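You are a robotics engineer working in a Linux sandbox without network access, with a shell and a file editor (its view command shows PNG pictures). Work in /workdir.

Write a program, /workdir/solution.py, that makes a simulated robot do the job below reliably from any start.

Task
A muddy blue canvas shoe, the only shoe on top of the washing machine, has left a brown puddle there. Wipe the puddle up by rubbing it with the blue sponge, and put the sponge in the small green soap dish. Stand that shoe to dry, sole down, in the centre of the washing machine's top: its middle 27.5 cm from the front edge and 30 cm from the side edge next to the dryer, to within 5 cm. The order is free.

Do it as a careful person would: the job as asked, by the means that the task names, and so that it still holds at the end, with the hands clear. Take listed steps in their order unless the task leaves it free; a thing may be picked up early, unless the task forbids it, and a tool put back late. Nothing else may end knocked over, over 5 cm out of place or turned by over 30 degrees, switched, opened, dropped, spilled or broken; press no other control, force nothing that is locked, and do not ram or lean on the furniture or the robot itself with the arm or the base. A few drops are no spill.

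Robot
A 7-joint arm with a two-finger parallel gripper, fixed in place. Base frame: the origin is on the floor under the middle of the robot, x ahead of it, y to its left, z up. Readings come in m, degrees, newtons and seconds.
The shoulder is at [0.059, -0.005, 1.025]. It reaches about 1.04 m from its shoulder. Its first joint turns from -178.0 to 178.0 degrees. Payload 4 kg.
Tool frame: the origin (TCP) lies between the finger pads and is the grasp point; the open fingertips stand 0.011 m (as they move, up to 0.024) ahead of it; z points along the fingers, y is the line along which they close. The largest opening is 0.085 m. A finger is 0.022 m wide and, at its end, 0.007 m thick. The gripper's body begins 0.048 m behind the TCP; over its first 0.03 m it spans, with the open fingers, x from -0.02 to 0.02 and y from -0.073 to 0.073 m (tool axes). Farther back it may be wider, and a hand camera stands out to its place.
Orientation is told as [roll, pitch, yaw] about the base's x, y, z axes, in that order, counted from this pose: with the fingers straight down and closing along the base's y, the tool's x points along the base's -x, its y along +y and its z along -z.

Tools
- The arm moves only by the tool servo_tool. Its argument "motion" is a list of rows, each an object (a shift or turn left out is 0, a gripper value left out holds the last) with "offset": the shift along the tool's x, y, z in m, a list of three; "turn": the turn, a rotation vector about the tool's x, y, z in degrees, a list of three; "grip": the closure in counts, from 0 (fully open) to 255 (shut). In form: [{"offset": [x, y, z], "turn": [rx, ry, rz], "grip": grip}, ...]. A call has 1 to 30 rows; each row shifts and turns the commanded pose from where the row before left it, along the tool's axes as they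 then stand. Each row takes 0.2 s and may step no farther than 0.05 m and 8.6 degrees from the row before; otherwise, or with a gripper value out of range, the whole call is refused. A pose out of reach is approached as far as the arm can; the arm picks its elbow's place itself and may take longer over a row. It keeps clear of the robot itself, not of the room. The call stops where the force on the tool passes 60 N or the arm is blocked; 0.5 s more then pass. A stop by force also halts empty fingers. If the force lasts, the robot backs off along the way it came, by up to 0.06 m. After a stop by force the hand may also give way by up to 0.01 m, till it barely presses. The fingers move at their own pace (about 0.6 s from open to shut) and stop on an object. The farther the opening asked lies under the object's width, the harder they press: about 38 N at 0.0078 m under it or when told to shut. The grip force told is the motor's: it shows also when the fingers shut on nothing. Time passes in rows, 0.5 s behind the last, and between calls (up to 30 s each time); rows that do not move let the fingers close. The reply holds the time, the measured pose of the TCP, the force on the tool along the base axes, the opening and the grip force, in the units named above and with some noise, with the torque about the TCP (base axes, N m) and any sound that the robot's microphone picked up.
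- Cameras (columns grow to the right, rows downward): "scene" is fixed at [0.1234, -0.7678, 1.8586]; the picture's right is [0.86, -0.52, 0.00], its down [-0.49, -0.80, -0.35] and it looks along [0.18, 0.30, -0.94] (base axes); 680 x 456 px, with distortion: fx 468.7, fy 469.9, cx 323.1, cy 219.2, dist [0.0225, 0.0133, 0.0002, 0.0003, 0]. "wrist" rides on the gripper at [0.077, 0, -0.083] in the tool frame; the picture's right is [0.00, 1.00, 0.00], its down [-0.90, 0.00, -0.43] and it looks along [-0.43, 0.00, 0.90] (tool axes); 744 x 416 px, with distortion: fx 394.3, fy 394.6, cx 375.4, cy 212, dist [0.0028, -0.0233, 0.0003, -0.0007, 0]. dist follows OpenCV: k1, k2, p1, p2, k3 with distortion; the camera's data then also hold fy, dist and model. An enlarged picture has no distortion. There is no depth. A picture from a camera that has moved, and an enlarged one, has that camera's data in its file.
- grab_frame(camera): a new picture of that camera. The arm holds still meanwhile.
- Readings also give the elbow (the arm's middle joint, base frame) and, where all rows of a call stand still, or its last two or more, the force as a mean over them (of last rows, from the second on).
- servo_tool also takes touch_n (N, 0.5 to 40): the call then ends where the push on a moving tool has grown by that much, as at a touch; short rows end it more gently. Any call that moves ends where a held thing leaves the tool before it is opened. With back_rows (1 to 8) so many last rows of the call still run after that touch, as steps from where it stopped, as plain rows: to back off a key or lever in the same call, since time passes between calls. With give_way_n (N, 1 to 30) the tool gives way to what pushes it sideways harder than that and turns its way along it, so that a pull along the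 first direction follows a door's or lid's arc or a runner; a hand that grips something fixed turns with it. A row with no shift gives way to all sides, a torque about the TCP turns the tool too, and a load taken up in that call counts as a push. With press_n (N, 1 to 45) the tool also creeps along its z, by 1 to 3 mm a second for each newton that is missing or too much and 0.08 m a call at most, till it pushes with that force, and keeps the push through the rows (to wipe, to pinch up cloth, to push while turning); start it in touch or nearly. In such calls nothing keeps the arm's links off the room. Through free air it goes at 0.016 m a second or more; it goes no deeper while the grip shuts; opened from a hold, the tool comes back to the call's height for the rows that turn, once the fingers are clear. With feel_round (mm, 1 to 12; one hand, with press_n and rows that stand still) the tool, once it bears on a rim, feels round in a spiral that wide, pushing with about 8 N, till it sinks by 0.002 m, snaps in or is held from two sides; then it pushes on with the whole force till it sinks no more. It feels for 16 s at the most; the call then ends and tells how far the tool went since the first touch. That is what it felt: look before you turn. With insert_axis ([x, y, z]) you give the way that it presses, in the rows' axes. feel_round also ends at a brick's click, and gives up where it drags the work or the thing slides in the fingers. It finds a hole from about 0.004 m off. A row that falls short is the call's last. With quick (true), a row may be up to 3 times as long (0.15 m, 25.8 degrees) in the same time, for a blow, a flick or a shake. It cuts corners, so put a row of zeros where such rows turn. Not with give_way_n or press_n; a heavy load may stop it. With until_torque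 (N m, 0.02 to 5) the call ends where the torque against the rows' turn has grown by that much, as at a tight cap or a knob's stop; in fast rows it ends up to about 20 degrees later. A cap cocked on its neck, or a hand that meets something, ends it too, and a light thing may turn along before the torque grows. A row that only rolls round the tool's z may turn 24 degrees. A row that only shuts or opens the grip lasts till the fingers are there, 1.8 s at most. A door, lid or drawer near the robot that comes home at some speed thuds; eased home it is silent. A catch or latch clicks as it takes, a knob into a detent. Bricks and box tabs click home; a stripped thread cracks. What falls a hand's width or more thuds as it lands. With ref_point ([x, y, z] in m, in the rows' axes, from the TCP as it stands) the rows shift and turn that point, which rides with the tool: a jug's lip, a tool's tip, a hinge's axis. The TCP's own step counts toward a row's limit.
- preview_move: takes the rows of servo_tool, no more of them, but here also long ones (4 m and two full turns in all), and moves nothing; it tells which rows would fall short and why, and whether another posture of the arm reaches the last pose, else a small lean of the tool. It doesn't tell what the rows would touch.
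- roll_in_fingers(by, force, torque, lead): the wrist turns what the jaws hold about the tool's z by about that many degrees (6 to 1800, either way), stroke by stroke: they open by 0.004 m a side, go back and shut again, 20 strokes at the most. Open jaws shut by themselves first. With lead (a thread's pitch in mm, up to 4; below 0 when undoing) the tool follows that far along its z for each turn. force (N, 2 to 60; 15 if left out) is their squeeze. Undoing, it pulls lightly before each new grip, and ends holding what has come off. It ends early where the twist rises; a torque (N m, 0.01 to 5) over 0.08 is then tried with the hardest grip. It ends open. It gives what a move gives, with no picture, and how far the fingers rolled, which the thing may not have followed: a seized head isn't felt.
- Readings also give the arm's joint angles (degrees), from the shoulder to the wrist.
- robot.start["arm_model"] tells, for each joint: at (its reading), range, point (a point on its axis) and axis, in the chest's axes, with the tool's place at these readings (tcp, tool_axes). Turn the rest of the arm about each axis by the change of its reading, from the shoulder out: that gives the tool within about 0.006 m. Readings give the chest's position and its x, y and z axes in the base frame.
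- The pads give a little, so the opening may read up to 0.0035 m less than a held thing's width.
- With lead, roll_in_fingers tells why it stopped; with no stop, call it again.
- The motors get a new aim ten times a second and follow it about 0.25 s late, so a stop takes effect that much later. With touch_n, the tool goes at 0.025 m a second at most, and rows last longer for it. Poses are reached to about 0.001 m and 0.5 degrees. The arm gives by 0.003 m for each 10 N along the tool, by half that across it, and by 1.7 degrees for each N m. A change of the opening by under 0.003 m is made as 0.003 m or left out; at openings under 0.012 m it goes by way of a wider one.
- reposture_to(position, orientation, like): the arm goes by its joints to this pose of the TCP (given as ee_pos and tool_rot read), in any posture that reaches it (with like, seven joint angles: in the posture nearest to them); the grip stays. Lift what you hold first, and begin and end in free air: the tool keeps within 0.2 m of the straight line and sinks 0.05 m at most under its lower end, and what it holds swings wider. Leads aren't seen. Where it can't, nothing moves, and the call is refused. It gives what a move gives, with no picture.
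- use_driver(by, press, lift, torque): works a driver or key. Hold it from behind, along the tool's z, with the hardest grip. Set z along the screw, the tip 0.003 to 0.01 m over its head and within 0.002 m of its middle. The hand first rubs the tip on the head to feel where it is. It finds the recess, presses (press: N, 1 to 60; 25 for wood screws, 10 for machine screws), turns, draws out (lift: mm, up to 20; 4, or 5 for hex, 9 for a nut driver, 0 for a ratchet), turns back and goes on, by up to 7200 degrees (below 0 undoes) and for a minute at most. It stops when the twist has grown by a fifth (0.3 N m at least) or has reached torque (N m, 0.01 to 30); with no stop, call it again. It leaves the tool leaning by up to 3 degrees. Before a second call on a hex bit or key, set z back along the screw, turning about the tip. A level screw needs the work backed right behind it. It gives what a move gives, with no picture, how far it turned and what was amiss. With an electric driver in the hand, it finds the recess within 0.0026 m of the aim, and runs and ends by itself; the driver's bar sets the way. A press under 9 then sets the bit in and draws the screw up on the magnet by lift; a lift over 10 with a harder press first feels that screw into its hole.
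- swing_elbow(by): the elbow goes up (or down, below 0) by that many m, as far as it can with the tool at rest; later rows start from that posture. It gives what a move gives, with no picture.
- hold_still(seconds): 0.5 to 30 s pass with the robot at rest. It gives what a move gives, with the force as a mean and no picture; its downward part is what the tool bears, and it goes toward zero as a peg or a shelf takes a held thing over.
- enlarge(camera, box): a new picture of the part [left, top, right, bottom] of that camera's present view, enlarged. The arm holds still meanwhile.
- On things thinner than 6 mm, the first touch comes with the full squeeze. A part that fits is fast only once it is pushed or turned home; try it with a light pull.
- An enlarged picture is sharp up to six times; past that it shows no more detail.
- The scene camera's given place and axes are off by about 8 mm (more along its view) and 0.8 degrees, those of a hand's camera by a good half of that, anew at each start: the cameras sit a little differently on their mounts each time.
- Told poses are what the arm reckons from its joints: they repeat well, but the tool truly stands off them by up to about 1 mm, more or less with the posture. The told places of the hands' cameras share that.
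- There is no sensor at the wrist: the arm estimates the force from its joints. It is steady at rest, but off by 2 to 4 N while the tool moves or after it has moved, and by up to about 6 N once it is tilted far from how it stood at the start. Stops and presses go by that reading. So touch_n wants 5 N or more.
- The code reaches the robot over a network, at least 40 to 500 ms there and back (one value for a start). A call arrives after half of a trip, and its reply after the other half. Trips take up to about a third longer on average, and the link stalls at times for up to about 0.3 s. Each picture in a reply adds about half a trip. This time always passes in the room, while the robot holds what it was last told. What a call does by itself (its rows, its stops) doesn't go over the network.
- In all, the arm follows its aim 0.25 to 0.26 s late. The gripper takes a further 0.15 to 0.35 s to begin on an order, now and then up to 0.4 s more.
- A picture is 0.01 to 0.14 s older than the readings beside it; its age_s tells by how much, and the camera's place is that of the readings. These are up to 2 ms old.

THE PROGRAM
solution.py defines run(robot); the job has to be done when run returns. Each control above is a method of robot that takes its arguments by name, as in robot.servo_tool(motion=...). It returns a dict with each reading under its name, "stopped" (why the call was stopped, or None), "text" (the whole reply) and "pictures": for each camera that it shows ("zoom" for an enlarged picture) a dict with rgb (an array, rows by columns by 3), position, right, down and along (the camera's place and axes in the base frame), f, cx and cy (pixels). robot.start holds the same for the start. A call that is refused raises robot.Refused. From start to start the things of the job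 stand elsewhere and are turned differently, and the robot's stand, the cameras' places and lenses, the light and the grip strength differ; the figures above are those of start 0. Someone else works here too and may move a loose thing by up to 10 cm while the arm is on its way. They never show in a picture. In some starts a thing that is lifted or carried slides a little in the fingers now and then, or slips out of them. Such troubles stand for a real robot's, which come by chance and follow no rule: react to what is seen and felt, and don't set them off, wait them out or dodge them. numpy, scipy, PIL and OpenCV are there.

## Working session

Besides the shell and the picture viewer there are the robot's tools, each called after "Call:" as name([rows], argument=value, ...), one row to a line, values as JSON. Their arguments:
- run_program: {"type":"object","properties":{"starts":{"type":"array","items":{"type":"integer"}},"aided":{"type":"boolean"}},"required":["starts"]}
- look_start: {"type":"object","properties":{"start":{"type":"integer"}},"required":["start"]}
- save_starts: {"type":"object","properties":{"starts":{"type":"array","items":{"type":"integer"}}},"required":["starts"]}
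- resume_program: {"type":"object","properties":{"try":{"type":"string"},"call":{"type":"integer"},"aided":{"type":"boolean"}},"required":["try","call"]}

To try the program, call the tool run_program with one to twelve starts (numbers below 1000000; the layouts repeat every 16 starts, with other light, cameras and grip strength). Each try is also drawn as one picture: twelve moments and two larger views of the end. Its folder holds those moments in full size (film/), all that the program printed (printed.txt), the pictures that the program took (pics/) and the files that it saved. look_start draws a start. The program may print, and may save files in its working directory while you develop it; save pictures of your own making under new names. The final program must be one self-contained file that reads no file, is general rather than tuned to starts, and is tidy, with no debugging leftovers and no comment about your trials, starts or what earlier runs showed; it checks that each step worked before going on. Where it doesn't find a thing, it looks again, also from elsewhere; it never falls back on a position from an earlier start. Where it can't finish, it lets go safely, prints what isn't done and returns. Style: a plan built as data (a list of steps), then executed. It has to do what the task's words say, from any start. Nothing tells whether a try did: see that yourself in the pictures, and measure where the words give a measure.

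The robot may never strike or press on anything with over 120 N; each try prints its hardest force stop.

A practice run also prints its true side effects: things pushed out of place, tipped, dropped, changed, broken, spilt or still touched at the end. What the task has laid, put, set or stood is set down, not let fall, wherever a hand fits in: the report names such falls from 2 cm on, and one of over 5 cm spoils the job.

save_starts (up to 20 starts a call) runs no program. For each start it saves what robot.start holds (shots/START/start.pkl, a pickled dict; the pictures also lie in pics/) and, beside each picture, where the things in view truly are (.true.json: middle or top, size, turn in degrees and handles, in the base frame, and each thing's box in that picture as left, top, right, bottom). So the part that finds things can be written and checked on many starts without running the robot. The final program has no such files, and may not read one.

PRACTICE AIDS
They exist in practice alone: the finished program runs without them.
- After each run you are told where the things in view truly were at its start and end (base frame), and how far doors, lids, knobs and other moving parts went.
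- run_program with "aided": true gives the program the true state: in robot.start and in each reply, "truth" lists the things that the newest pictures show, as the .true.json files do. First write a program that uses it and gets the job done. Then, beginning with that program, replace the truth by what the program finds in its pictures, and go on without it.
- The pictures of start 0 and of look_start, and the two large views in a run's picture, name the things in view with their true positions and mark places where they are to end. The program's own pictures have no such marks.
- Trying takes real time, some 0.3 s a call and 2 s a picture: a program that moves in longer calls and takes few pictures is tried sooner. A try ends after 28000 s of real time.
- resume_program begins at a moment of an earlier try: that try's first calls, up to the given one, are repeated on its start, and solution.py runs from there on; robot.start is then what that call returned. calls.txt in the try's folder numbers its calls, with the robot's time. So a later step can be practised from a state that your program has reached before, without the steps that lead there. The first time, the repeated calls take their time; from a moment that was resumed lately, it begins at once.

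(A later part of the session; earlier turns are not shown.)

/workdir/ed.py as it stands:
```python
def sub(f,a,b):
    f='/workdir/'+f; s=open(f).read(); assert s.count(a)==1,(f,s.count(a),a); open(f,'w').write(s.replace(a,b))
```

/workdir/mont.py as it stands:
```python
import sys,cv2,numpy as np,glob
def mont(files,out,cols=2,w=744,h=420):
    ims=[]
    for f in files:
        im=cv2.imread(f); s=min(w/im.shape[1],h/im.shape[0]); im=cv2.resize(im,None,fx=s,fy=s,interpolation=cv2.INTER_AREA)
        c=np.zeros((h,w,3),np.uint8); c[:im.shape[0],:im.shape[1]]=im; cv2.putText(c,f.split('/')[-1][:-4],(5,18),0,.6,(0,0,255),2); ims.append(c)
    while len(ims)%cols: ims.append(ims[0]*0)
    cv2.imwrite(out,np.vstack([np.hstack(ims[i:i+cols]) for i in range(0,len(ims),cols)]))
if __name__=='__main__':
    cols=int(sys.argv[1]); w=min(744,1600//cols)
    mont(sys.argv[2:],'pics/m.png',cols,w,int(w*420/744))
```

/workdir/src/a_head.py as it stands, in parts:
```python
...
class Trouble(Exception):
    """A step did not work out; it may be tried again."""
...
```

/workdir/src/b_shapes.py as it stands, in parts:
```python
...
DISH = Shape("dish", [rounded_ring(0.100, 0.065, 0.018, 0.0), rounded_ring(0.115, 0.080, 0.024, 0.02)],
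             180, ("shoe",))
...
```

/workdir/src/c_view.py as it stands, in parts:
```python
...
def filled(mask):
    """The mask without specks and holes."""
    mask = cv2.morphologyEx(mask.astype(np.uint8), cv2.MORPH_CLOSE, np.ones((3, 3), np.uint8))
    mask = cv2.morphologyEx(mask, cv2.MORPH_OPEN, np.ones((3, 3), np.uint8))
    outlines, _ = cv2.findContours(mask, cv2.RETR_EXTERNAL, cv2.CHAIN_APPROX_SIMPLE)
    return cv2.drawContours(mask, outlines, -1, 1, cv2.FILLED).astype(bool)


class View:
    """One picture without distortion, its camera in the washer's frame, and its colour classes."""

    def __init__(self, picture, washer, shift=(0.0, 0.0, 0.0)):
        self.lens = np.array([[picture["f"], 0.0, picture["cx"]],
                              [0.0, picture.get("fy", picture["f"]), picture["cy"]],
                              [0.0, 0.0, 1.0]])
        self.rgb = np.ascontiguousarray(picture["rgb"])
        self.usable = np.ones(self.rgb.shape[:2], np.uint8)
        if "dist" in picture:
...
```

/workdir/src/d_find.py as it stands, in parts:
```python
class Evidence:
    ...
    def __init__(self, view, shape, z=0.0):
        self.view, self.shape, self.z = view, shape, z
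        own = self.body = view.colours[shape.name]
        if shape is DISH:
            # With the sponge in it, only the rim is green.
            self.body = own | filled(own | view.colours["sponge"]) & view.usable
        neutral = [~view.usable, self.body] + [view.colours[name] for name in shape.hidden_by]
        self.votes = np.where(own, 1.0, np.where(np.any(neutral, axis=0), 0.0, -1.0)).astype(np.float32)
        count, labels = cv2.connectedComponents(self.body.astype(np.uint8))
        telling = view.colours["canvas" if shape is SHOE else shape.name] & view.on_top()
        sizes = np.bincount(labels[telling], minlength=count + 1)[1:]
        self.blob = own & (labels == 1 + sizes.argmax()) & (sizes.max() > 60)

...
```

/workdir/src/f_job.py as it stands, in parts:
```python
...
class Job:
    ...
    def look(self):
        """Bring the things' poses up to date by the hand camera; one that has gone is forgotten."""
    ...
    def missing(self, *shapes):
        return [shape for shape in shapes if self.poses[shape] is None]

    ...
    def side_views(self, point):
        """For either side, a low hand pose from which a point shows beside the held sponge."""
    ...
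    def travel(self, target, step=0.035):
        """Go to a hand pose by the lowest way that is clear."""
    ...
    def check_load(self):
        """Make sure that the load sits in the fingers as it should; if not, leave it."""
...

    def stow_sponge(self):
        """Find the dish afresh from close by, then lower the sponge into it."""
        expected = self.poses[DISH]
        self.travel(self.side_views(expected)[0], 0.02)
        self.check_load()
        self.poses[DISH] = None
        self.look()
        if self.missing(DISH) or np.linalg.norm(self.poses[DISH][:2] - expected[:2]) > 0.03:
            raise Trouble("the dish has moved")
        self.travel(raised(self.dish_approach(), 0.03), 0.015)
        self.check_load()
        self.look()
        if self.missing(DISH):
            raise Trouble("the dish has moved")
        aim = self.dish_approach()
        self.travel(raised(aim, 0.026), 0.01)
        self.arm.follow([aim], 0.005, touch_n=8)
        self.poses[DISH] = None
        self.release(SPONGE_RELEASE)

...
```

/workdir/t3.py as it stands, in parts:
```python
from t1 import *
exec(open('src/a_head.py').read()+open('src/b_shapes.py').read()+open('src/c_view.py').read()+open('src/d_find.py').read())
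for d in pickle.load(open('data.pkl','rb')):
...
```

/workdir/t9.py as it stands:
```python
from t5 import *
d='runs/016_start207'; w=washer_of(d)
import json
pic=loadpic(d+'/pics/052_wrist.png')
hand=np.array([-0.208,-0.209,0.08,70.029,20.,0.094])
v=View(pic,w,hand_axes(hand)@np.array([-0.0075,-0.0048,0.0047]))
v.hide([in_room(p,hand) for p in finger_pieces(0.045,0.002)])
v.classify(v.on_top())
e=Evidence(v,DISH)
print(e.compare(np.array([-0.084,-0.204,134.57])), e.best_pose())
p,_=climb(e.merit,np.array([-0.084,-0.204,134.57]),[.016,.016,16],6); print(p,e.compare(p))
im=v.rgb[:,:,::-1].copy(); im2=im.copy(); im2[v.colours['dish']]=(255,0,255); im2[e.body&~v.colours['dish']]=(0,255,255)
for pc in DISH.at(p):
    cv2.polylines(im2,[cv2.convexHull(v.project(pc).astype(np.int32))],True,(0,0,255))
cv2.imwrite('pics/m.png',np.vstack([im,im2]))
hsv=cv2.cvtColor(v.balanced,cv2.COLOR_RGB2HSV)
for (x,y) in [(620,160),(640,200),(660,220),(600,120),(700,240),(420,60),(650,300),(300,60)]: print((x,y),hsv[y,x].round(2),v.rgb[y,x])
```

View /workdir/pics/m.png

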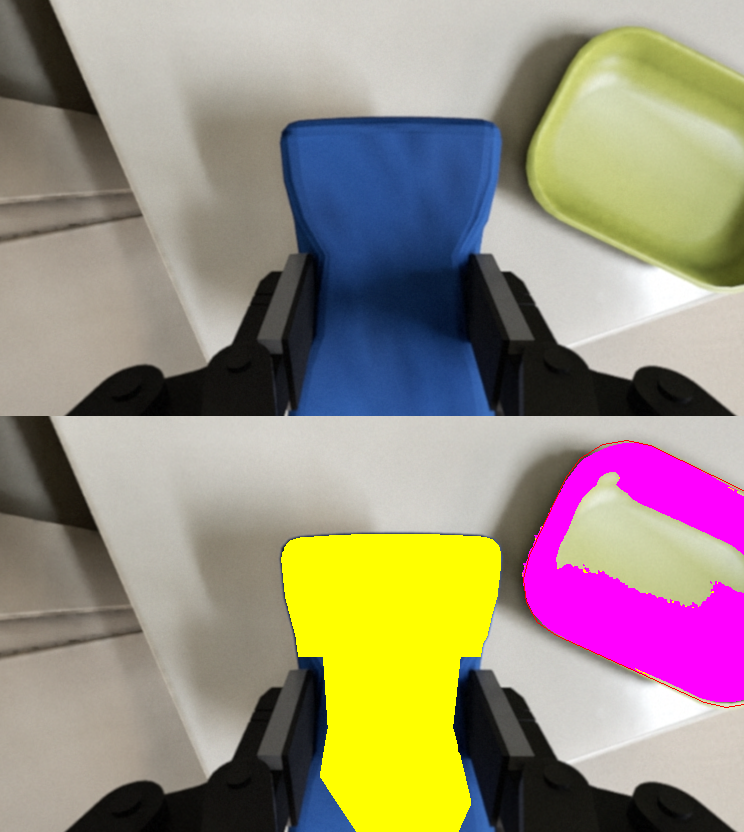

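```bash
cd /workdir && python - <<'EOF'
from ed import sub
sub('src/c_view.py','''class View:
    """One picture''','''def convex(mask):
    """The mask with each of its parts made convex."""
    mask = mask.astype(np.uint8)
    for outline in cv2.findContours(mask, cv2.RETR_EXTERNAL, cv2.CHAIN_APPROX_SIMPLE)[0]:
        cv2.fillConvexPoly(mask, cv2.convexHull(outline), 1)
    return mask.astype(bool)


class View:
    """One picture''')
sub('src/d_find.py','''            # With the sponge in it, only the rim is green.
            self.body = own | filled(own | view.colours["sponge"]) & view.usable
''','''            # With the sponge or glare in it, only the rim is green.
            self.body = (convex(own) | filled(own | view.colours["sponge"])) & view.usable
''')
sub('src/f_job.py','''    def stow_sponge(self):
        """Find the dish afresh from close by, then lower the sponge into it."""
        expected = self.poses[DISH]
        self.travel(self.side_views(expected)[0], 0.02)
        self.check_load()
        self.poses[DISH] = None
        self.look()
        if self.missing(DISH) or np.linalg.norm(self.poses[DISH][:2] - expected[:2]) > 0.03:
            raise Trouble("the dish has moved")
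''','''    def sight_dish(self):
        """Find the dish afresh from close by, from one side or else the other."""
        expected = self.poses[DISH]
        for viewpoint in self.side_views(expected):
            self.poses[DISH] = expected
            self.travel(viewpoint, 0.02)
            self.check_load()
            self.poses[DISH] = None
            self.look()
            if not self.missing(DISH):
                break
        if self.missing(DISH) or np.linalg.norm(self.poses[DISH][:2] - expected[:2]) > 0.03:
            raise Trouble("the dish does not show where it was")

    def stow_sponge(self):
        """Hold the sponge over the dish, look that both are as they were, and lower it in."""
        self.sight_dish()
''')
sub('src/f_job.py','''        if self.missing(DISH):
            raise Trouble("the dish has moved")
        aim''','''        if self.missing(DISH):
            raise Trouble("the dish does not show where it was")
        aim''')
EOF
python t9.py; ./build.sh dev; cat summ.sh
```

```text
(np.float64(0.9471740598964197), np.float64(0.7662264681090194)) [ -0.0847  -0.2058 136.6828]
[ -0.085  -0.206 136.07 ] (np.float64(0.9821813511902032), np.float64(0.7678098400028256))
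(620, 160) [66.95  0.26  0.99] [199 204 144]
(640, 200) [66.11  0.34  0.96] [191 197 123]
(660, 220) [67.29  0.36  0.94] [186 193 116]
(600, 120) [71.29  0.18  1.05] [210 216 170]
(700, 240) [68.57  0.37  0.87] [169 177 106]
(420, 60) [282.25   0.     1.01] [208 206 199]
(650, 300) [224.49   0.06   1.27] [247 249 251]
(300, 60) [22.54  0.01  0.97] [200 198 190]
1333 solution.py
#!/bin/bash
# short digest of the dev logs of one run
for d in runs/$1_*; do echo "#### $d  $(grep -c . $d/calls.txt) calls: $(grep '^== ' $d/log.txt | grep -v TROUBLE | awk '{printf "%s-%s ", $2,$4}')"; grep -E "TROUBLE|OUT|held False|left the tool|sound|thud|blocked|passed|short" $d/log.txt | cut -c1-250; grep -E "stain" $d/log.txt | tr '\n' ' '; grep calib $d/log.txt | cut -c14-90; done
```

Call:
run_program(starts=[207,303,319,301,302,313,304,305,306,307,308,309])

```text
start 207: the program ran to its end; ended at 135 s after 70 calls; force stops 0; side effects: none; picture: runs/017_start207/film.png
truly, at the start (base frame, m): blue sponge middle [0.191, -0.643, 0.865]; soap dish middle [0.189, -0.391, 0.86], turned -1.0 degrees; canvas shoe middle [0.071, -0.696, 0.897], turned 134.0 degrees; washer top top [0.279, -0.59, 0.85], turned -135.0 degrees; washer program dial middle [0.078, -0.382, 0.776], turned to -0.0 degrees (shut 0.0, open 315.0); washer soap drawer middle [0.271, -0.319, 0.77], slid to 0.0 (shut 0.0, open 0.2); stain remover middle [0.42, -0.628, 1.385], turned -134.0 degrees; stain remover middle [0.365, -0.685, 1.385], turned -135.0 degrees
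truly, at the end (base frame, m): blue sponge middle [0.187, -0.393, 0.869]; soap dish middle [0.189, -0.392, 0.86], turned 0.0 degrees; canvas shoe middle [0.278, -0.596, 0.897], turned 132.0 degrees; washer program dial middle [0.078, -0.382, 0.776], turned to -0.0 degrees (shut 0.0, open 315.0); washer soap drawer middle [0.271, -0.319, 0.77], slid to 0.0 (shut 0.0, open 0.2); stain remover middle [0.365, -0.685, 1.385], turned -135.0 degrees; stain remover middle [0.42, -0.628, 1.385], turned -134.0 degrees; spray starch middle [0.317, -0.744, 1.393], turned -131.0 degrees
truly, parts that move: washer program dial turns from 0 (shut) to 315 (open) degrees: -0 at the start, -0 to -0 on the way, -0 at the end; washer soap drawer slides from 0 (shut) to 200 (open) mm: 0 at the start, 0 to 0 on the way, 0 at the end; dryer water tank slides from 0 (shut) to 200 (open) mm: 0 at the start, 0 to 0 on the way, 0 at the end
done

start 303: the program ran to its end; ended at 121 s after 70 calls; force stops 0; side effects: none; picture: runs/017_start303/film.png
truly, at the start (base frame, m): blue sponge middle [0.191, -0.643, 0.865]; soap dish middle [0.189, -0.391, 0.86], turned -1.0 degrees; canvas shoe middle [0.071, -0.696, 0.897], turned 134.0 degrees; washer top top [0.279, -0.59, 0.85], turned -135.0 degrees; washer power button middle [-0.026, -0.498, 0.76], slid to -0.0 (shut 0.0, open 0.002); washer program dial middle [0.078, -0.382, 0.776], turned to -0.0 degrees (shut 0.0, open 315.0); washer start button middle [-0.1, -0.572, 0.76], slid to -0.0 (shut 0.0, open 0.002)
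truly, at the end (base frame, m): blue sponge middle [0.187, -0.391, 0.869]; soap dish middle [0.189, -0.391, 0.86], turned -1.0 degrees; canvas shoe middle [0.274, -0.593, 0.897], turned 131.0 degrees; washer program dial middle [0.078, -0.382, 0.776], turned to -0.0 degrees (shut 0.0, open 315.0); washer soap drawer middle [0.271, -0.319, 0.77], slid to 0.0 (shut 0.0, open 0.2)
truly, parts that move: washer power button slides from 0 (shut) to 2 (open) mm: -0 at the start, -0 to -0 on the way, -0 at the end; washer program dial turns from 0 (shut) to 315 (open) degrees: -0 at the start, -0 to -0 on the way, -0 at the end; washer start button slides from 0 (shut) to 2 (open) mm: -0 at the start, -0 to -0 on the way, -0 at the end; washer soap drawer slides from 0 (shut) to 200 (open) mm: 0 at the start, 0 to 0 on the way, 0 at the end; dryer water tank slides from 0 (shut) to 200 (open) mm: 0 at the start, 0 to 0 on the way, 0 at the end; laundry door slides from 0 (shut) to 895 (open) mm: 890 at the start, 890 to 890 on the way, 890 at the end
done

start 319: the program ran to its end; ended at 162 s after 82 calls; force stops 0; side effects: none; picture: runs/017_start319/film.png
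truly, at the start (base frame, m): blue sponge middle [0.191, -0.643, 0.865]; soap dish middle [0.189, -0.391, 0.86], turned -1.0 degrees; canvas shoe middle [0.071, -0.696, 0.897], turned 134.0 degrees; washer top top [0.28, -0.59, 0.85], turned -135.0 degrees; washer program dial middle [0.078, -0.382, 0.776], turned to -0.0 degrees (shut 0.0, open 315.0); washer soap drawer middle [0.271, -0.319, 0.77], slid to 0.0 (shut 0.0, open 0.2)
truly, at the end (base frame, m): blue sponge middle [0.187, -0.392, 0.869]; soap dish middle [0.189, -0.391, 0.86], turned -1.0 degrees; canvas shoe middle [0.283, -0.591, 0.897], turned 134.0 degrees; washer program dial middle [0.078, -0.382, 0.776], turned to -0.0 degrees (shut 0.0, open 315.0); washer soap drawer middle [0.271, -0.319, 0.77], slid to 0.0 (shut 0.0, open 0.2)
truly, parts that move: washer program dial turns from 0 (shut) to 315 (open) degrees: -0 at the start, -0 to -0 on the way, -0 at the end; washer soap drawer slides from 0 (shut) to 200 (open) mm: 0 at the start, 0 to 0 on the way, 0 at the end; laundry door slides from 0 (shut) to 895 (open) mm: 890 at the start, 890 to 890 on the way, 890 at the end
done

start 301: the program ran to its end; ended at 133 s after 69 calls; force stops 0; side effects: none; picture: runs/017_start301/film.png
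truly, at the start (base frame, m): blue sponge middle [0.227, -0.679, 0.865]; soap dish middle [0.326, -0.37, 0.86], turned -29.0 degrees; canvas shoe middle [0.12, -0.706, 0.897], turned 134.0 degrees; washer top top [0.315, -0.626, 0.85], turned -135.0 degrees; washer program dial middle [0.114, -0.418, 0.776], turned to -0.0 degrees (shut 0.0, open 315.0); washer power button middle [0.01, -0.533, 0.76], slid to -0.0 (shut 0.0, open 0.002); washer soap drawer middle [0.306, -0.355, 0.77], slid to 0.0 (shut 0.0, open 0.2)
truly, at the end (base frame, m): blue sponge middle [0.325, -0.368, 0.869]; soap dish middle [0.326, -0.37, 0.86], turned -29.0 degrees; canvas shoe middle [0.317, -0.623, 0.897], turned 132.0 degrees; washer program dial middle [0.114, -0.418, 0.776], turned to -0.0 degrees (shut 0.0, open 315.0); washer soap drawer middle [0.306, -0.355, 0.77], slid to 0.0 (shut 0.0, open 0.2); stain remover middle [0.401, -0.72, 1.385], turned -135.0 degrees; stain remover middle [0.456, -0.663, 1.385], turned -134.0 degrees
truly, parts that move: washer program dial turns from 0 (shut) to 315 (open) degrees: -0 at the start, -0 to -0 on the way, -0 at the end; washer power button slides from 0 (shut) to 2 (open) mm: -0 at the start, -0 to -0 on the way, -0 at the end; washer soap drawer slides from 0 (shut) to 200 (open) mm: 0 at the start, 0 to 0 on the way, 0 at the end; dryer water tank slides from 0 (shut) to 200 (open) mm: 0 at the start, 0 to 0 on the way, 0 at the end
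done

start 302: the program ran to its end; ended at 160 s after 81 calls; force stops 0; side effects: none; picture: runs/017_start302/film.png
truly, at the start (base frame, m): blue sponge middle [0.226, -0.608, 0.865]; soap dish middle [0.349, -0.31, 0.86], turned 60.0 degrees; canvas shoe middle [0.122, -0.639, 0.897], turned 136.0 degrees; washer top top [0.315, -0.555, 0.85], turned -135.0 degrees; washer soap drawer middle [0.306, -0.284, 0.77], slid to 0.0 (shut 0.0, open 0.2); laundry door middle [0.391, 0.158, 1.051], slid to 0.89 (shut 0.0, open 0.895)
truly, at the end (base frame, m): blue sponge middle [0.352, -0.309, 0.869]; soap dish middle [0.349, -0.31, 0.86], turned 60.0 degrees; canvas shoe middle [0.317, -0.554, 0.897], turned 134.0 degrees; washer program dial middle [0.114, -0.347, 0.776], turned to -0.0 degrees (shut 0.0, open 315.0); washer soap drawer middle [0.306, -0.284, 0.77], slid to 0.0 (shut 0.0, open 0.2)
truly, parts that move: washer soap drawer slides from 0 (shut) to 200 (open) mm: 0 at the start, 0 to 0 on the way, 0 at the end; laundry door slides from 0 (shut) to 895 (open) mm: 890 at the start, 890 to 890 on the way, 890 at the end; washer program dial turns from 0 (shut) to 315 (open) degrees: -0 at the start, -0 to -0 on the way, -0 at the end; dryer water tank slides from 0 (shut) to 200 (open) mm: 0 at the start, 0 to 0 on the way, 0 at the end
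done

start 313: the program ran to its end; ended at 116 s after 69 calls; force stops 0; side effects: none; picture: runs/017_start313/film.png
truly, at the start (base frame, m): blue sponge middle [0.227, -0.679, 0.865]; soap dish middle [0.37, -0.344, 0.86], turned 81.0 degrees; canvas shoe middle [0.092, -0.7, 0.897], turned 135.0 degrees; washer top top [0.315, -0.626, 0.85], turned -135.0 degrees; washer program dial middle [0.114, -0.418, 0.776], turned to -0.0 degrees (shut 0.0, open 315.0); washer soap drawer middle [0.306, -0.355, 0.77], slid to 0.0 (shut 0.0, open 0.2)
truly, at the end (base frame, m): blue sponge middle [0.37, -0.342, 0.869]; soap dish middle [0.37, -0.344, 0.86], turned 81.0 degrees; canvas shoe middle [0.319, -0.621, 0.897], turned 133.0 degrees; washer program dial middle [0.114, -0.418, 0.776], turned to -0.0 degrees (shut 0.0, open 315.0); washer soap drawer middle [0.306, -0.355, 0.77], slid to 0.0 (shut 0.0, open 0.2); stain remover middle [0.401, -0.72, 1.385], turned -135.0 degrees; stain remover middle [0.456, -0.663, 1.385], turned -134.0 degrees
truly, parts that move: washer program dial turns from 0 (shut) to 315 (open) degrees: -0 at the start, -0 to -0 on the way, -0 at the end; washer soap drawer slides from 0 (shut) to 200 (open) mm: 0 at the start, 0 to 0 on the way, 0 at the end; dryer water tank slides from 0 (shut) to 200 (open) mm: 0 at the start, 0 to 0 on the way, 0 at the end; laundry door slides from 0 (shut) to 895 (open) mm: 890 at the start, 890 to 890 on the way, 890 at the end
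done

start 304: the program ran to its end; ended at 124 s after 70 calls; force stops 0; side effects: none; picture: runs/017_start304/film.png
truly, at the start (base frame, m): blue sponge middle [0.262, -0.714, 0.865]; soap dish middle [0.526, -0.597, 0.86], turned 108.0 degrees; canvas shoe middle [0.128, -0.735, 0.897], turned 135.0 degrees; washer top top [0.35, -0.661, 0.85], turned -135.0 degrees; washer soap drawer middle [0.341, -0.39, 0.77], slid to 0.0 (shut 0.0, open 0.2); washer program dial middle [0.149, -0.453, 0.776], turned to -0.0 degrees (shut 0.0, open 315.0); laundry door middle [0.426, 0.052, 1.051], slid to 0.89 (shut 0.0, open 0.895)
truly, at the end (base frame, m): blue sponge middle [0.523, -0.595, 0.869]; soap dish middle [0.526, -0.597, 0.86], turned 108.0 degrees; canvas shoe middle [0.352, -0.659, 0.897], turned 132.0 degrees; washer program dial middle [0.149, -0.453, 0.776], turned to -0.0 degrees (shut 0.0, open 315.0); washer soap drawer middle [0.341, -0.39, 0.77], slid to 0.0 (shut 0.0, open 0.2); stain remover middle [0.436, -0.756, 1.385], turned -135.0 degrees; stain remover middle [0.491, -0.698, 1.385], turned -134.0 degrees
truly, parts that move: washer soap drawer slides from 0 (shut) to 200 (open) mm: 0 at the start, 0 to 0 on the way, 0 at the end; washer program dial turns from 0 (shut) to 315 (open) degrees: -0 at the start, -0 to -0 on the way, -0 at the end; laundry door slides from 0 (shut) to 895 (open) mm: 890 at the start, 890 to 890 on the way, 890 at the end; dryer water tank slides from 0 (shut) to 200 (open) mm: 0 at the start, 0 to 0 on the way, 0 at the end
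done

start 305: the program ran to its end; ended at 120 s after 70 calls; force stops 0; side effects: none; picture: runs/017_start305/film.png
truly, at the start (base frame, m): blue sponge middle [0.262, -0.643, 0.865]; soap dish middle [0.51, -0.426, 0.86], turned -173.0 degrees; canvas shoe middle [0.127, -0.665, 0.897], turned 135.0 degrees; washer top top [0.35, -0.59, 0.85], turned -135.0 degrees; washer soap drawer middle [0.341, -0.319, 0.77], slid to 0.0 (shut 0.0, open 0.2); laundry door middle [0.426, 0.123, 1.051], slid to 0.89 (shut 0.0, open 0.895); washer program dial middle [0.149, -0.382, 0.776], turned to -0.0 degrees (shut 0.0, open 315.0); wool wash middle [0.62, -0.503, 1.395], turned -135.0 degrees
truly, at the end (base frame, m): blue sponge middle [0.507, -0.428, 0.869]; soap dish middle [0.509, -0.426, 0.86], turned -173.0 degrees; canvas shoe middle [0.355, -0.586, 0.897], turned 132.0 degrees; washer program dial middle [0.149, -0.382, 0.776], turned to -0.0 degrees (shut 0.0, open 315.0); washer soap drawer middle [0.341, -0.319, 0.77], slid to 0.0 (shut 0.0, open 0.2); stain remover middle [0.436, -0.685, 1.385], turned -135.0 degrees; stain remover middle [0.491, -0.628, 1.385], turned -134.0 degrees
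truly, parts that move: washer soap drawer slides from 0 (shut) to 200 (open) mm: 0 at the start, 0 to 0 on the way, 0 at the end; laundry door slides from 0 (shut) to 895 (open) mm: 890 at the start, 890 to 890 on the way, 890 at the end; washer program dial turns from 0 (shut) to 315 (open) degrees: -0 at the start, -0 to -0 on the way, -0 at the end; dryer water tank slides from 0 (shut) to 200 (open) mm: 0 at the start, 0 to 0 on the way, 0 at the end
done

start 306: the program ran to its end; ended at 149 s after 78 calls; force stops 0; side effects: none; picture: runs/017_start306/film.png
truly, at the start (base frame, m): blue sponge middle [0.262, -0.643, 0.865]; soap dish middle [0.511, -0.541, 0.86], turned 29.0 degrees; canvas shoe middle [0.11, -0.674, 0.897], turned 152.0 degrees; washer top top [0.35, -0.59, 0.85], turned -135.0 degrees; laundry door middle [0.426, 0.123, 1.051], slid to 0.89 (shut 0.0, open 0.895); washer soap drawer middle [0.341, -0.319, 0.77], slid to 0.0 (shut 0.0, open 0.2); wool wash middle [0.62, -0.502, 1.395], turned -135.0 degrees; wool wash middle [0.562, -0.573, 1.395], turned -134.0 degrees; stain remover middle [0.491, -0.628, 1.385], turned -134.0 degrees
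truly, at the end (base frame, m): blue sponge middle [0.509, -0.541, 0.869]; soap dish middle [0.511, -0.541, 0.86], turned 29.0 degrees; canvas shoe middle [0.35, -0.59, 0.897], turned 151.0 degrees; washer program dial middle [0.149, -0.382, 0.776], turned to -0.0 degrees (shut 0.0, open 315.0); washer soap drawer middle [0.341, -0.319, 0.77], slid to 0.0 (shut 0.0, open 0.2); stain remover middle [0.436, -0.685, 1.385], turned -135.0 degrees; stain remover middle [0.491, -0.628, 1.385], turned -134.0 degrees
truly, parts that move: laundry door slides from 0 (shut) to 895 (open) mm: 890 at the start, 890 to 890 on the way, 890 at the end; washer soap drawer slides from 0 (shut) to 200 (open) mm: 0 at the start, 0 to 0 on the way, 0 at the end; washer program dial turns from 0 (shut) to 315 (open) degrees: -0 at the start, -0 to -0 on the way, -0 at the end; dryer water tank slides from 0 (shut) to 200 (open) mm: 0 at the start, 0 to 0 on the way, 0 at the end
done

start 307: the program ran to its end; ended at 154 s after 77 calls; force stops 0; side effects: none; picture: runs/017_start307/film.png
truly, at the start (base frame, m): blue sponge middle [0.226, -0.679, 0.865]; soap dish middle [0.461, -0.629, 0.86], turned 13.0 degrees; canvas shoe middle [0.092, -0.7, 0.897], turned 135.0 degrees; washer top top [0.315, -0.626, 0.85], turned -135.0 degrees; washer program dial middle [0.114, -0.418, 0.776], turned to -0.0 degrees (shut 0.0, open 315.0); washer power button middle [0.01, -0.533, 0.76], slid to -0.0 (shut 0.0, open 0.002)
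truly, at the end (base frame, m): blue sponge middle [0.46, -0.63, 0.869]; soap dish middle [0.461, -0.629, 0.86], turned 13.0 degrees; canvas shoe middle [0.313, -0.627, 0.897], turned 131.0 degrees; washer program dial middle [0.114, -0.418, 0.776], turned to -0.0 degrees (shut 0.0, open 315.0); washer soap drawer middle [0.306, -0.355, 0.77], slid to 0.0 (shut 0.0, open 0.2); stain remover middle [0.401, -0.72, 1.385], turned -135.0 degrees; stain remover middle [0.456, -0.663, 1.385], turned -134.0 degrees
truly, parts that move: washer program dial turns from 0 (shut) to 315 (open) degrees: -0 at the start, -0 to -0 on the way, -0 at the end; washer power button slides from 0 (shut) to 2 (open) mm: -0 at the start, -0 to -0 on the way, -0 at the end; washer soap drawer slides from 0 (shut) to 200 (open) mm: 0 at the start, 0 to 0 on the way, 0 at the end; washer start button slides from 0 (shut) to 2 (open) mm: -0 at the start, -0 to -0 on the way, -0 at the end; dryer water tank slides from 0 (shut) to 200 (open) mm: 0 at the start, 0 to 0 on the way, 0 at the end
done

start 308: the program ran to its end; ended at 156 s after 71 calls; force stops 0; side effects: none; picture: runs/017_start308/film.png
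truly, at the start (base frame, m): blue sponge middle [0.262, -0.714, 0.865]; soap dish middle [0.55, -0.562, 0.86], turned -155.0 degrees; canvas shoe middle [0.128, -0.735, 0.897], turned 135.0 degrees; washer top top [0.35, -0.661, 0.85], turned -135.0 degrees; washer program dial middle [0.149, -0.453, 0.776], turned to -0.0 degrees (shut 0.0, open 315.0); washer soap drawer middle [0.341, -0.39, 0.77], slid to 0.0 (shut 0.0, open 0.2); washer power button middle [0.045, -0.568, 0.76], slid to -0.0 (shut 0.0, open 0.002)
truly, at the end (base frame, m): blue sponge middle [0.549, -0.562, 0.869]; soap dish middle [0.55, -0.562, 0.86], turned -155.0 degrees; canvas shoe middle [0.352, -0.659, 0.897], turned 133.0 degrees; washer program dial middle [0.149, -0.453, 0.776], turned to -0.0 degrees (shut 0.0, open 315.0); washer soap drawer middle [0.341, -0.39, 0.77], slid to 0.0 (shut 0.0, open 0.2); stain remover middle [0.436, -0.756, 1.385], turned -135.0 degrees; stain remover middle [0.491, -0.698, 1.385], turned -134.0 degrees
truly, parts that move: washer program dial turns from 0 (shut) to 315 (open) degrees: -0 at the start, -0 to -0 on the way, -0 at the end; washer soap drawer slides from 0 (shut) to 200 (open) mm: 0 at the start, 0 to 0 on the way, 0 at the end; washer power button slides from 0 (shut) to 2 (open) mm: -0 at the start, -0 to -0 on the way, -0 at the end; dryer water tank slides from 0 (shut) to 200 (open) mm: 0 at the start, 0 to 0 on the way, 0 at the end
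done

start 309: the program ran to its end; ended at 124 s after 69 calls; force stops 0; side effects: none; picture: runs/017_start309/film.png
truly, at the start (base frame, m): blue sponge middle [0.191, -0.643, 0.865]; soap dish middle [0.324, -0.508, 0.86], turned -8.0 degrees; canvas shoe middle [0.057, -0.665, 0.897], turned 135.0 degrees; washer top top [0.28, -0.59, 0.85], turned -135.0 degrees; washer soap drawer middle [0.271, -0.319, 0.77], slid to 0.0 (shut 0.0, open 0.2); wool wash middle [0.55, -0.503, 1.395], turned -135.0 degrees; wool wash middle [0.491, -0.573, 1.395], turned -134.0 degrees; stain remover middle [0.42, -0.628, 1.385], turned -134.0 degrees
truly, at the end (base frame, m): blue sponge middle [0.321, -0.507, 0.869]; soap dish middle [0.323, -0.507, 0.86], turned -8.0 degrees; canvas shoe middle [0.27, -0.592, 0.897], turned 162.0 degrees; washer program dial middle [0.078, -0.382, 0.776], turned to -0.0 degrees (shut 0.0, open 315.0); washer soap drawer middle [0.271, -0.319, 0.77], slid to 0.0 (shut 0.0, open 0.2); stain remover middle [0.366, -0.685, 1.385], turned -135.0 degrees; stain remover middle [0.42, -0.628, 1.385], turned -134.0 degrees
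truly, parts that move: washer soap drawer slides from 0 (shut) to 200 (open) mm: 0 at the start, 0 to 0 on the way, 0 at the end; washer program dial turns from 0 (shut) to 315 (open) degrees: -0 at the start, -0 to -0 on the way, -0 at the end; dryer water tank slides from 0 (shut) to 200 (open) mm: 0 at the start, 0 to 0 on the way, 0 at the end
done
```

```bash
cd /workdir && ./summ.sh 017; python mont.py 4 runs/017_*/mud2.png
```

```text
#### runs/017_start207  70 calls: find-washer's find-puddle pick-the wipe-the put-sponge stand-shoe draw-and let- 
   stain 0 of 1174    stain 0 of 1174 (array([-0.0074, -0.0047,  0.0047]), np.float32(0.75711036))
#### runs/017_start301  69 calls: find-washer's find-puddle pick-the wipe-the put-sponge stand-shoe draw-and let- 
   stain 0 of 1192    stain 0 of 1192 (array([ 0.0009,  0.0023, -0.003 ]), np.float32(0.71840346))
#### runs/017_start302  81 calls: find-washer's find-puddle pick-the wipe-the wipe-the put-sponge stand-shoe draw-and let- 
68   move 1 255 t 135.9 [ 0.192 -0.064  0.059 91.188 20.102 -0.751] F [-0.8, 0.3, 3.0] w 0.0351 34.7 q [-90, 43, 2, 72, -19, 52, 57] stopped in row 1: the held thing left the tool; the commanded pose is now the measured one 
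   stain 5 of 1189    stain 0 of 1189    stain 0 of 1189 (array([-0.0049,  0.0022,  0.0048]), np.float32(0.7199552))
#### runs/017_start303  70 calls: find-washer's find-puddle pick-the wipe-the put-sponge stand-shoe draw-and let- 
   stain 0 of 1208    stain 0 of 1208 (array([0.0015, 0.0007, 0.0012]), np.float32(0.63346124))
#### runs/017_start304  70 calls: find-washer's find-puddle pick-the wipe-the put-sponge stand-shoe draw-and let- 
   stain 0 of 1229    stain 0 of 1229 (array([-0.0056, -0.0034,  0.0071]), np.float32(0.6754451))
#### runs/017_start305  70 calls: find-washer's find-puddle pick-the wipe-the put-sponge stand-shoe draw-and let- 
   stain 0 of 1198    stain 0 of 1198 (array([ 0.0006, -0.0039,  0.0105]), np.float32(0.5749729))
#### runs/017_start306  78 calls: find-washer's find-puddle pick-the wipe-the put-sponge stand-shoe draw-and let- 
       cmp shoe 0.23 0.81 OUT
   stain 0 of 1177    stain 0 of 1177 (array([ 0.001 ,  0.0007, -0.0037]), np.float32(0.7435841))
#### runs/017_start307  77 calls: find-washer's find-puddle pick-the wipe-the put-sponge stand-shoe draw-and let- 
       cmp shoe 0.09 0.84 OUT
   stain 0 of 1216    stain 0 of 1216 (array([ 0.0037,  0.0038, -0.012 ]), np.float32(0.72027785))
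#### runs/017_start308  71 calls: find-washer's find-puddle pick-the wipe-the put-sponge stand-shoe draw-and let- 
   stain 0 of 1211    stain 0 of 1211 (array([-0.0024,  0.0026, -0.0009]), np.float32(0.76348865))
#### runs/017_start309  69 calls: find-washer's find-puddle pick-the wipe-the put-sponge stand-shoe draw-and let- 
   stain 0 of 1172    stain 0 of 1172 (array([ 0.0003, -0.0027, -0.0079]), np.float32(0.67670184))
#### runs/017_start313  69 calls: find-washer's find-puddle pick-the wipe-the put-sponge stand-shoe draw-and let- 
   stain 0 of 1198    stain 0 of 1198 (array([-0.006 , -0.0025, -0.0035]), np.float32(0.7143091))
#### runs/017_start319  82 calls: find-washer's find-puddle pick-the wipe-the put-sponge stand-shoe draw-and let- 
       cmp shoe 0.27 0.73 OUT
   stain 0 of 1211    stain 0 of 1211 (array([-0.0063,  0.0012,  0.0122]), np.float32(0.68326))
```

View /workdir/runs/017_start207/film.png

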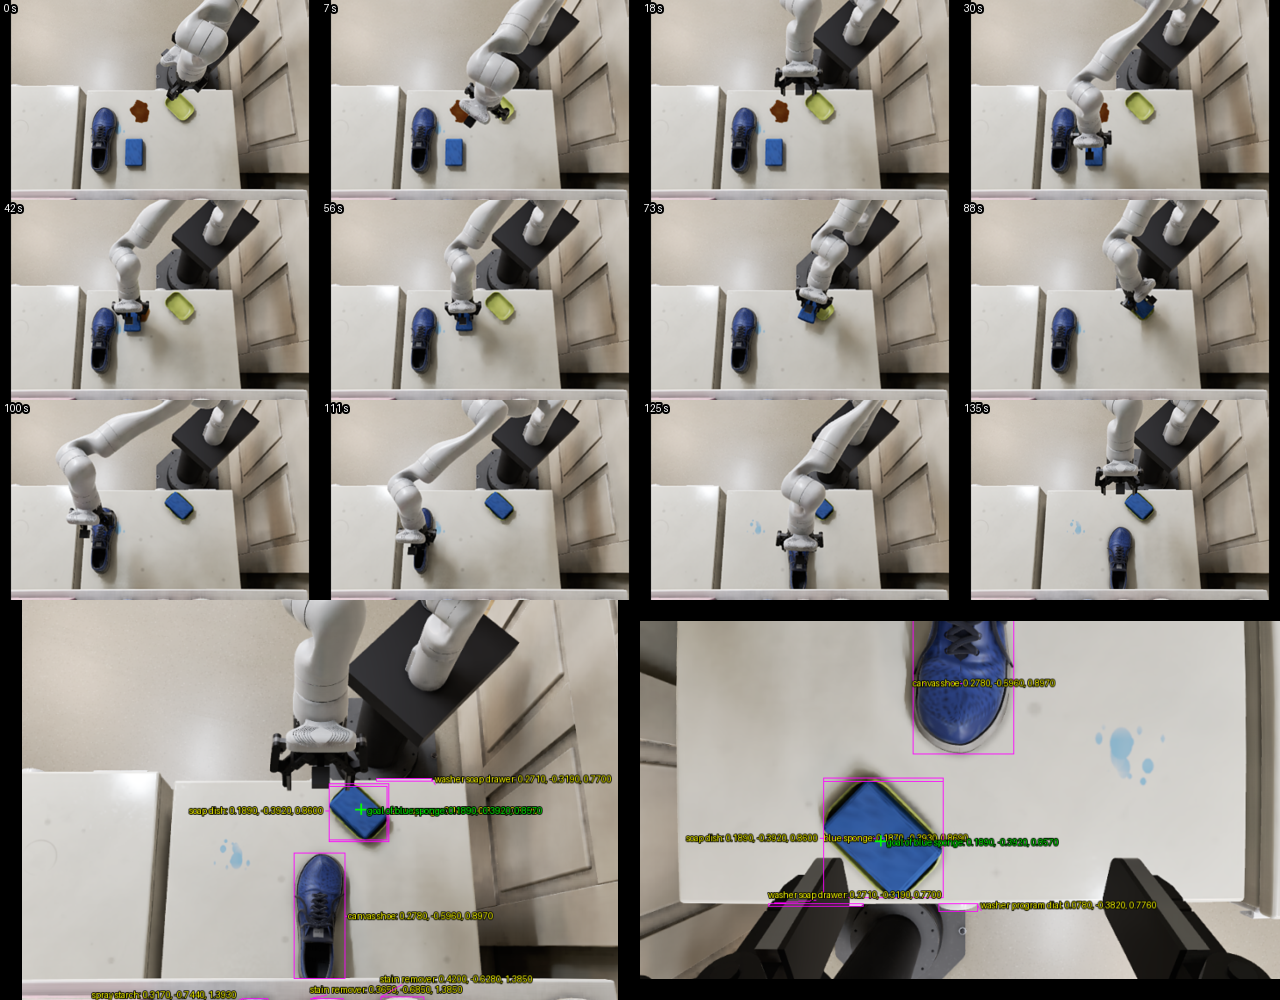

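```bash
cd /workdir && sed -n '/== stand/,$p' runs/017_start302/log.txt | cut -c1-220; grep -n "stain 5" -B6 runs/017_start302/log.txt | cut -c1-200; ls runs/017_start302/pics | grep png | tr '\n' ' '; ls runs/017_start305/pics | grep png | head -6; grep -h calib runs/*/log.txt | sed 's/.*float32(//; s/))//' | sort -n | head -12 | tr '\n' ' '
```

```text
== stand the shoe in the centre
  -- reach_for
  -- let_go
61   move 17  t 123.8 [ 0.193 -0.105  0.166 90.162 19.9    0.   ] F [-0.2, -0.1, 1.2] w 0.0673 0.0 q [-92, 34, 3, 68, -18, 66, 55]  
62   move 1 0 t 125.2 [ 0.193 -0.105  0.167 90.028 19.9   -0.094] F [0.3, 0.0, 1.0] w 0.0853 0.0 q [-92, 34, 3, 68, -18, 66, 55]  
63   pic wrist
     look  sponge [  -0.2     -0.148 -163.285] dish [  -0.2     -0.148 -164.795] shoe [  0.193  -0.077 271.038]
64   move 10  t 129.2 [ 0.193 -0.085  0.111 91.128 19.9   -0.094] F [-2.0, -0.8, -0.8] w 0.0853 0.0 q [-91, 38, 2, 70, -19, 59, 56]  
65   pic wrist
       cmp shoe 0.9 0.76 
66   move 11  t 133.0 [ 0.192 -0.065  0.054 91.132 20.3    0.188] F [0.4, 0.1, 0.5] w 0.0853 0.0 q [-90, 43, 1, 72, -20, 52, 58]  
67   pic wrist
       cmp shoe 0.85 0.52 
68   move 1 255 t 135.9 [ 0.192 -0.064  0.059 91.188 20.102 -0.751] F [-0.8, 0.3, 3.0] w 0.0351 34.7 q [-90, 43, 2, 72, -19, 52, 57] stopped in row 1: the held thing left the tool; the commanded pose is now the measured 
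69   move 6  t 137.9 [ 0.193 -0.064  0.08  91.189 20.301 -0.469] F [-0.1, 1.0, -3.5] w 0.0345 39.1 q [-90, 42, 2, 70, -19, 55, 56]  
70   move 19  t 142.5 [-0.001  0.012  0.076 91.062 20.1    0.   ] F [-2.4, -0.9, -2.4] w 0.0345 38.5 q [-67, 36, 4, 82, -16, 45, 36]  
71   move 7  t 144.6 [-0.     0.013  0.06  91.06  20.    -0.282] F [0.2, 0.6, 3.2] w 0.0345 38.4 q [-67, 37, 4, 83, -16, 42, 36]  
72   move 1 0 t 147.2 [ 0.     0.013  0.06  91.091 20.001 -0.47 ] F [-0.2, -0.1, -0.7] w 0.0847 0.1 q [-66, 37, 4, 83, -16, 42, 36]  
73   move 12  t 150.4 [ 0.    -0.03   0.17  91.062 19.8    0.   ] F [-0.9, 0.1, 0.2] w 0.0847 0.0 q [-68, 26, 6, 81, -14, 56, 35]  
74   pic wrist
     look  sponge [  -0.2     -0.148 -163.285] dish [  -0.2     -0.148 -164.795] shoe [ -0.004   0.001 268.68 ]
   cpu 0.7
== draw back and look the work over
  -- let_go
75   move 8  t 153.4 [ 0.001 -0.199  0.249 89.705 24.9    0.091] F [-0.5, -0.6, 0.1] w 0.0847 0.1 q [-78, 2, 9, 100, -19, 60, 48]  
76   move 1  t 154.4 [-0.    -0.2    0.25  90.191 25.3    0.271] F [-1.2, 0.3, 0.8] w 0.0847 0.0 q [-78, 2, 9, 100, -20, 60, 50]  
77   pic wrist
     look  sponge [  -0.202   -0.149 -164.457] dish [-0.2   -0.149 14.868] shoe None
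78   move 5  t 156.8 [ 0.    -0.13   0.24  90.15  45.    -0.212] F [-1.4, -1.0, 1.0] w 0.0847 0.1 q [-80, 3, 9, 112, -50, 40, 77]  
79   pic wrist
     look  sponge [  -0.202   -0.149 -164.457] dish [-0.2   -0.149 14.868] shoe [ -0.005  -0.    269.011]
  -- inspect_puddle
80   move 7  t 159.8 [-0.    -0.201  0.25  89.721 24.7   -0.091] F [0.8, -1.3, 0.3] w 0.0847 0.0 q [-77, 2, 10, 100, -19, 60, 48]  
81   pic wrist
       cmp shoe 0.92 0.47 
     look  sponge [  -0.198   -0.149 -163.707] dish [-0.2   -0.149 14.868] shoe [ -0.005  -0.    269.011]
   stain 0 of 1189
   cpu 0.8
== let go
  -- let_go
   cpu 0.0
59-     held True [-0.0077  0.0013  0.041 ] -1.4 0.97 
60-  -- inspect_puddle
61-36   move 11  t 74.2 [-0.044 -0.191  0.08  70.062 20.4    0.   ] F [-2.1, -1.2, 0.7] w 0.0441 3.6 q [-47, 12, 28, 123, -18, 27, 23]  
62-37   pic wrist
63-       cmp dish 0.95 0.44 
64-     look  dish [  -0.198   -0.149 -165.041] shoe [  0.193  -0.076 270.038]
65:   stain 5 of 1189
000_scene.png 000_wrist.png 001_scene.png 009_wrist.png 012_wrist.png 015_wrist.png 017_wrist.png 021_wrist.png 024_wrist.png 026_wrist.png 030_wrist.png 033_wrist.png 034_wrist.png 046_wrist.png 048_wrist.png 051_wrist.png 052_wrist.png 061_wrist.png 063_wrist.png 066_wrist.png 067_wrist.png 071_wrist.png 072_wrist.png 079_wrist.png 083_wrist.png 085_wrist.png 088_wrist.png 097_wrist.png 100_wrist.png 102_wrist.png 105_wrist.png 000_scene.png
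000_wrist.png
001_scene.png
009_wrist.png
012_wrist.png
015_wrist.png
0.5749729 0.60452664 0.6069347 0.6263939 0.62795866 0.6318227 0.63346124 0.6346869 0.6440129 0.6525019 0.6577284 0.6692388 
```

View /workdir/pics/m.png

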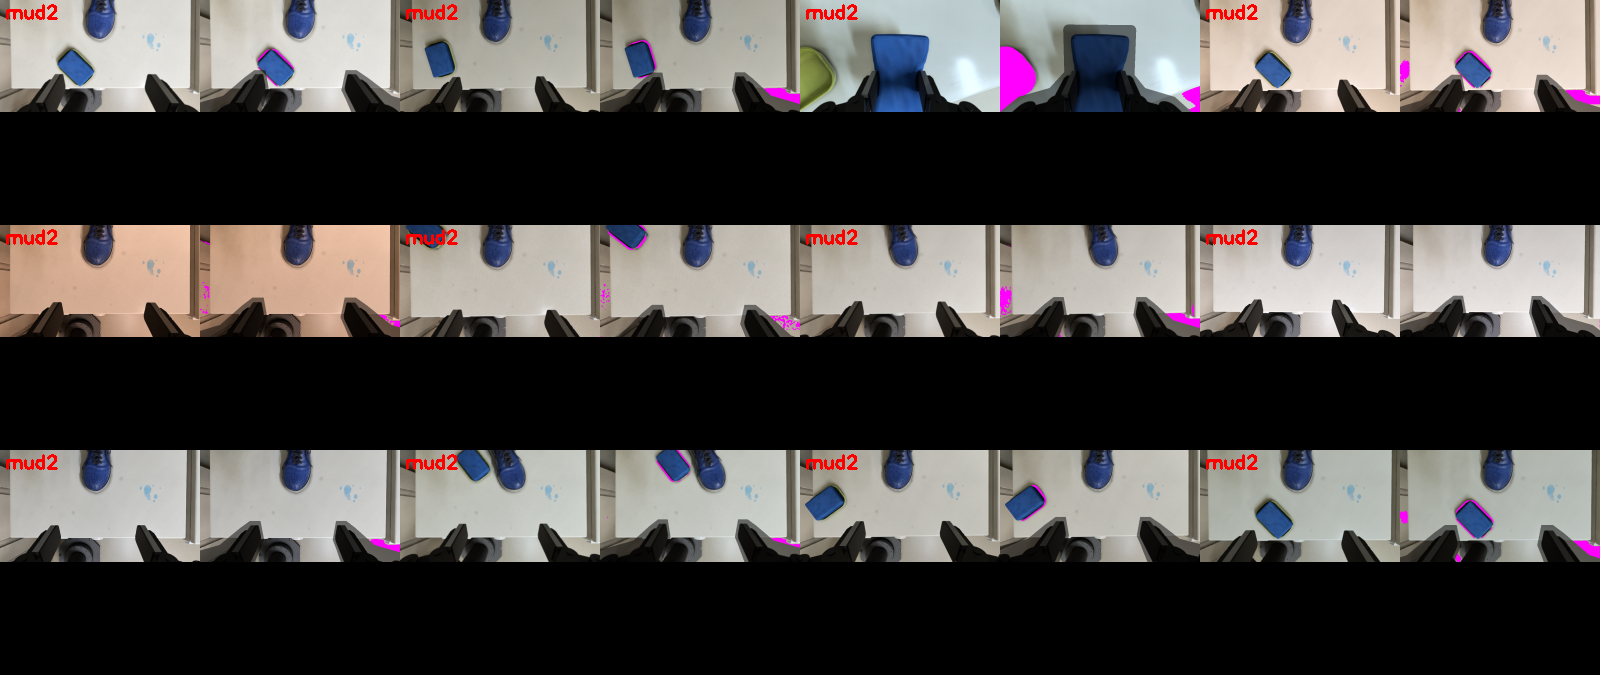

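```bash
cd /workdir && grep -h "move 1 255" runs/01[267]*/log.txt | sed 's/.* w //; s/ q \[.*\]//' | cut -c1-60 | sort | uniq -c | head -50; python mont.py 2 runs/017_start302/pics/088_wrist.png runs/017_start302/pics/097_wrist.png runs/017_start305/pics/009_wrist.png runs/017_start305/pics/012_wrist.png
```

```text
      1 0.0332 40.8  
      1 0.0343 36.3 stopped in row 1: the held thing left the tool; 
      1 0.0348 34.7 stopped in row 1: the held thing left the tool; 
      1 0.0351 34.7 stopped in row 1: the held thing left the tool; 
      1 0.0358 37.9  
      1 0.0372 34.7  
      1 0.0373 32.5  
      1 0.0376 30.5  
      1 0.0397 23.9  
      1 0.04 27.1  
      1 0.0403 24.5  
      1 0.0403 26.0  
      1 0.0403 28.8  
      1 0.0406 29.2  
      1 0.0408 24.1  
      1 0.0412 23.5  
      1 0.0413 28.0  
      1 0.042 27.3  
      1 0.0424 22.0  
      1 0.0425 17.8  
      1 0.0425 28.8  
      1 0.0428 18.2  
      1 0.0428 22.8  
      1 0.0429 16.0  
      1 0.0429 20.2  
      1 0.0429 20.3  
      1 0.0443 18.4  
      1 0.0445 18.1  
      1 0.0446 17.8  
      1 0.0456 20.8  
```

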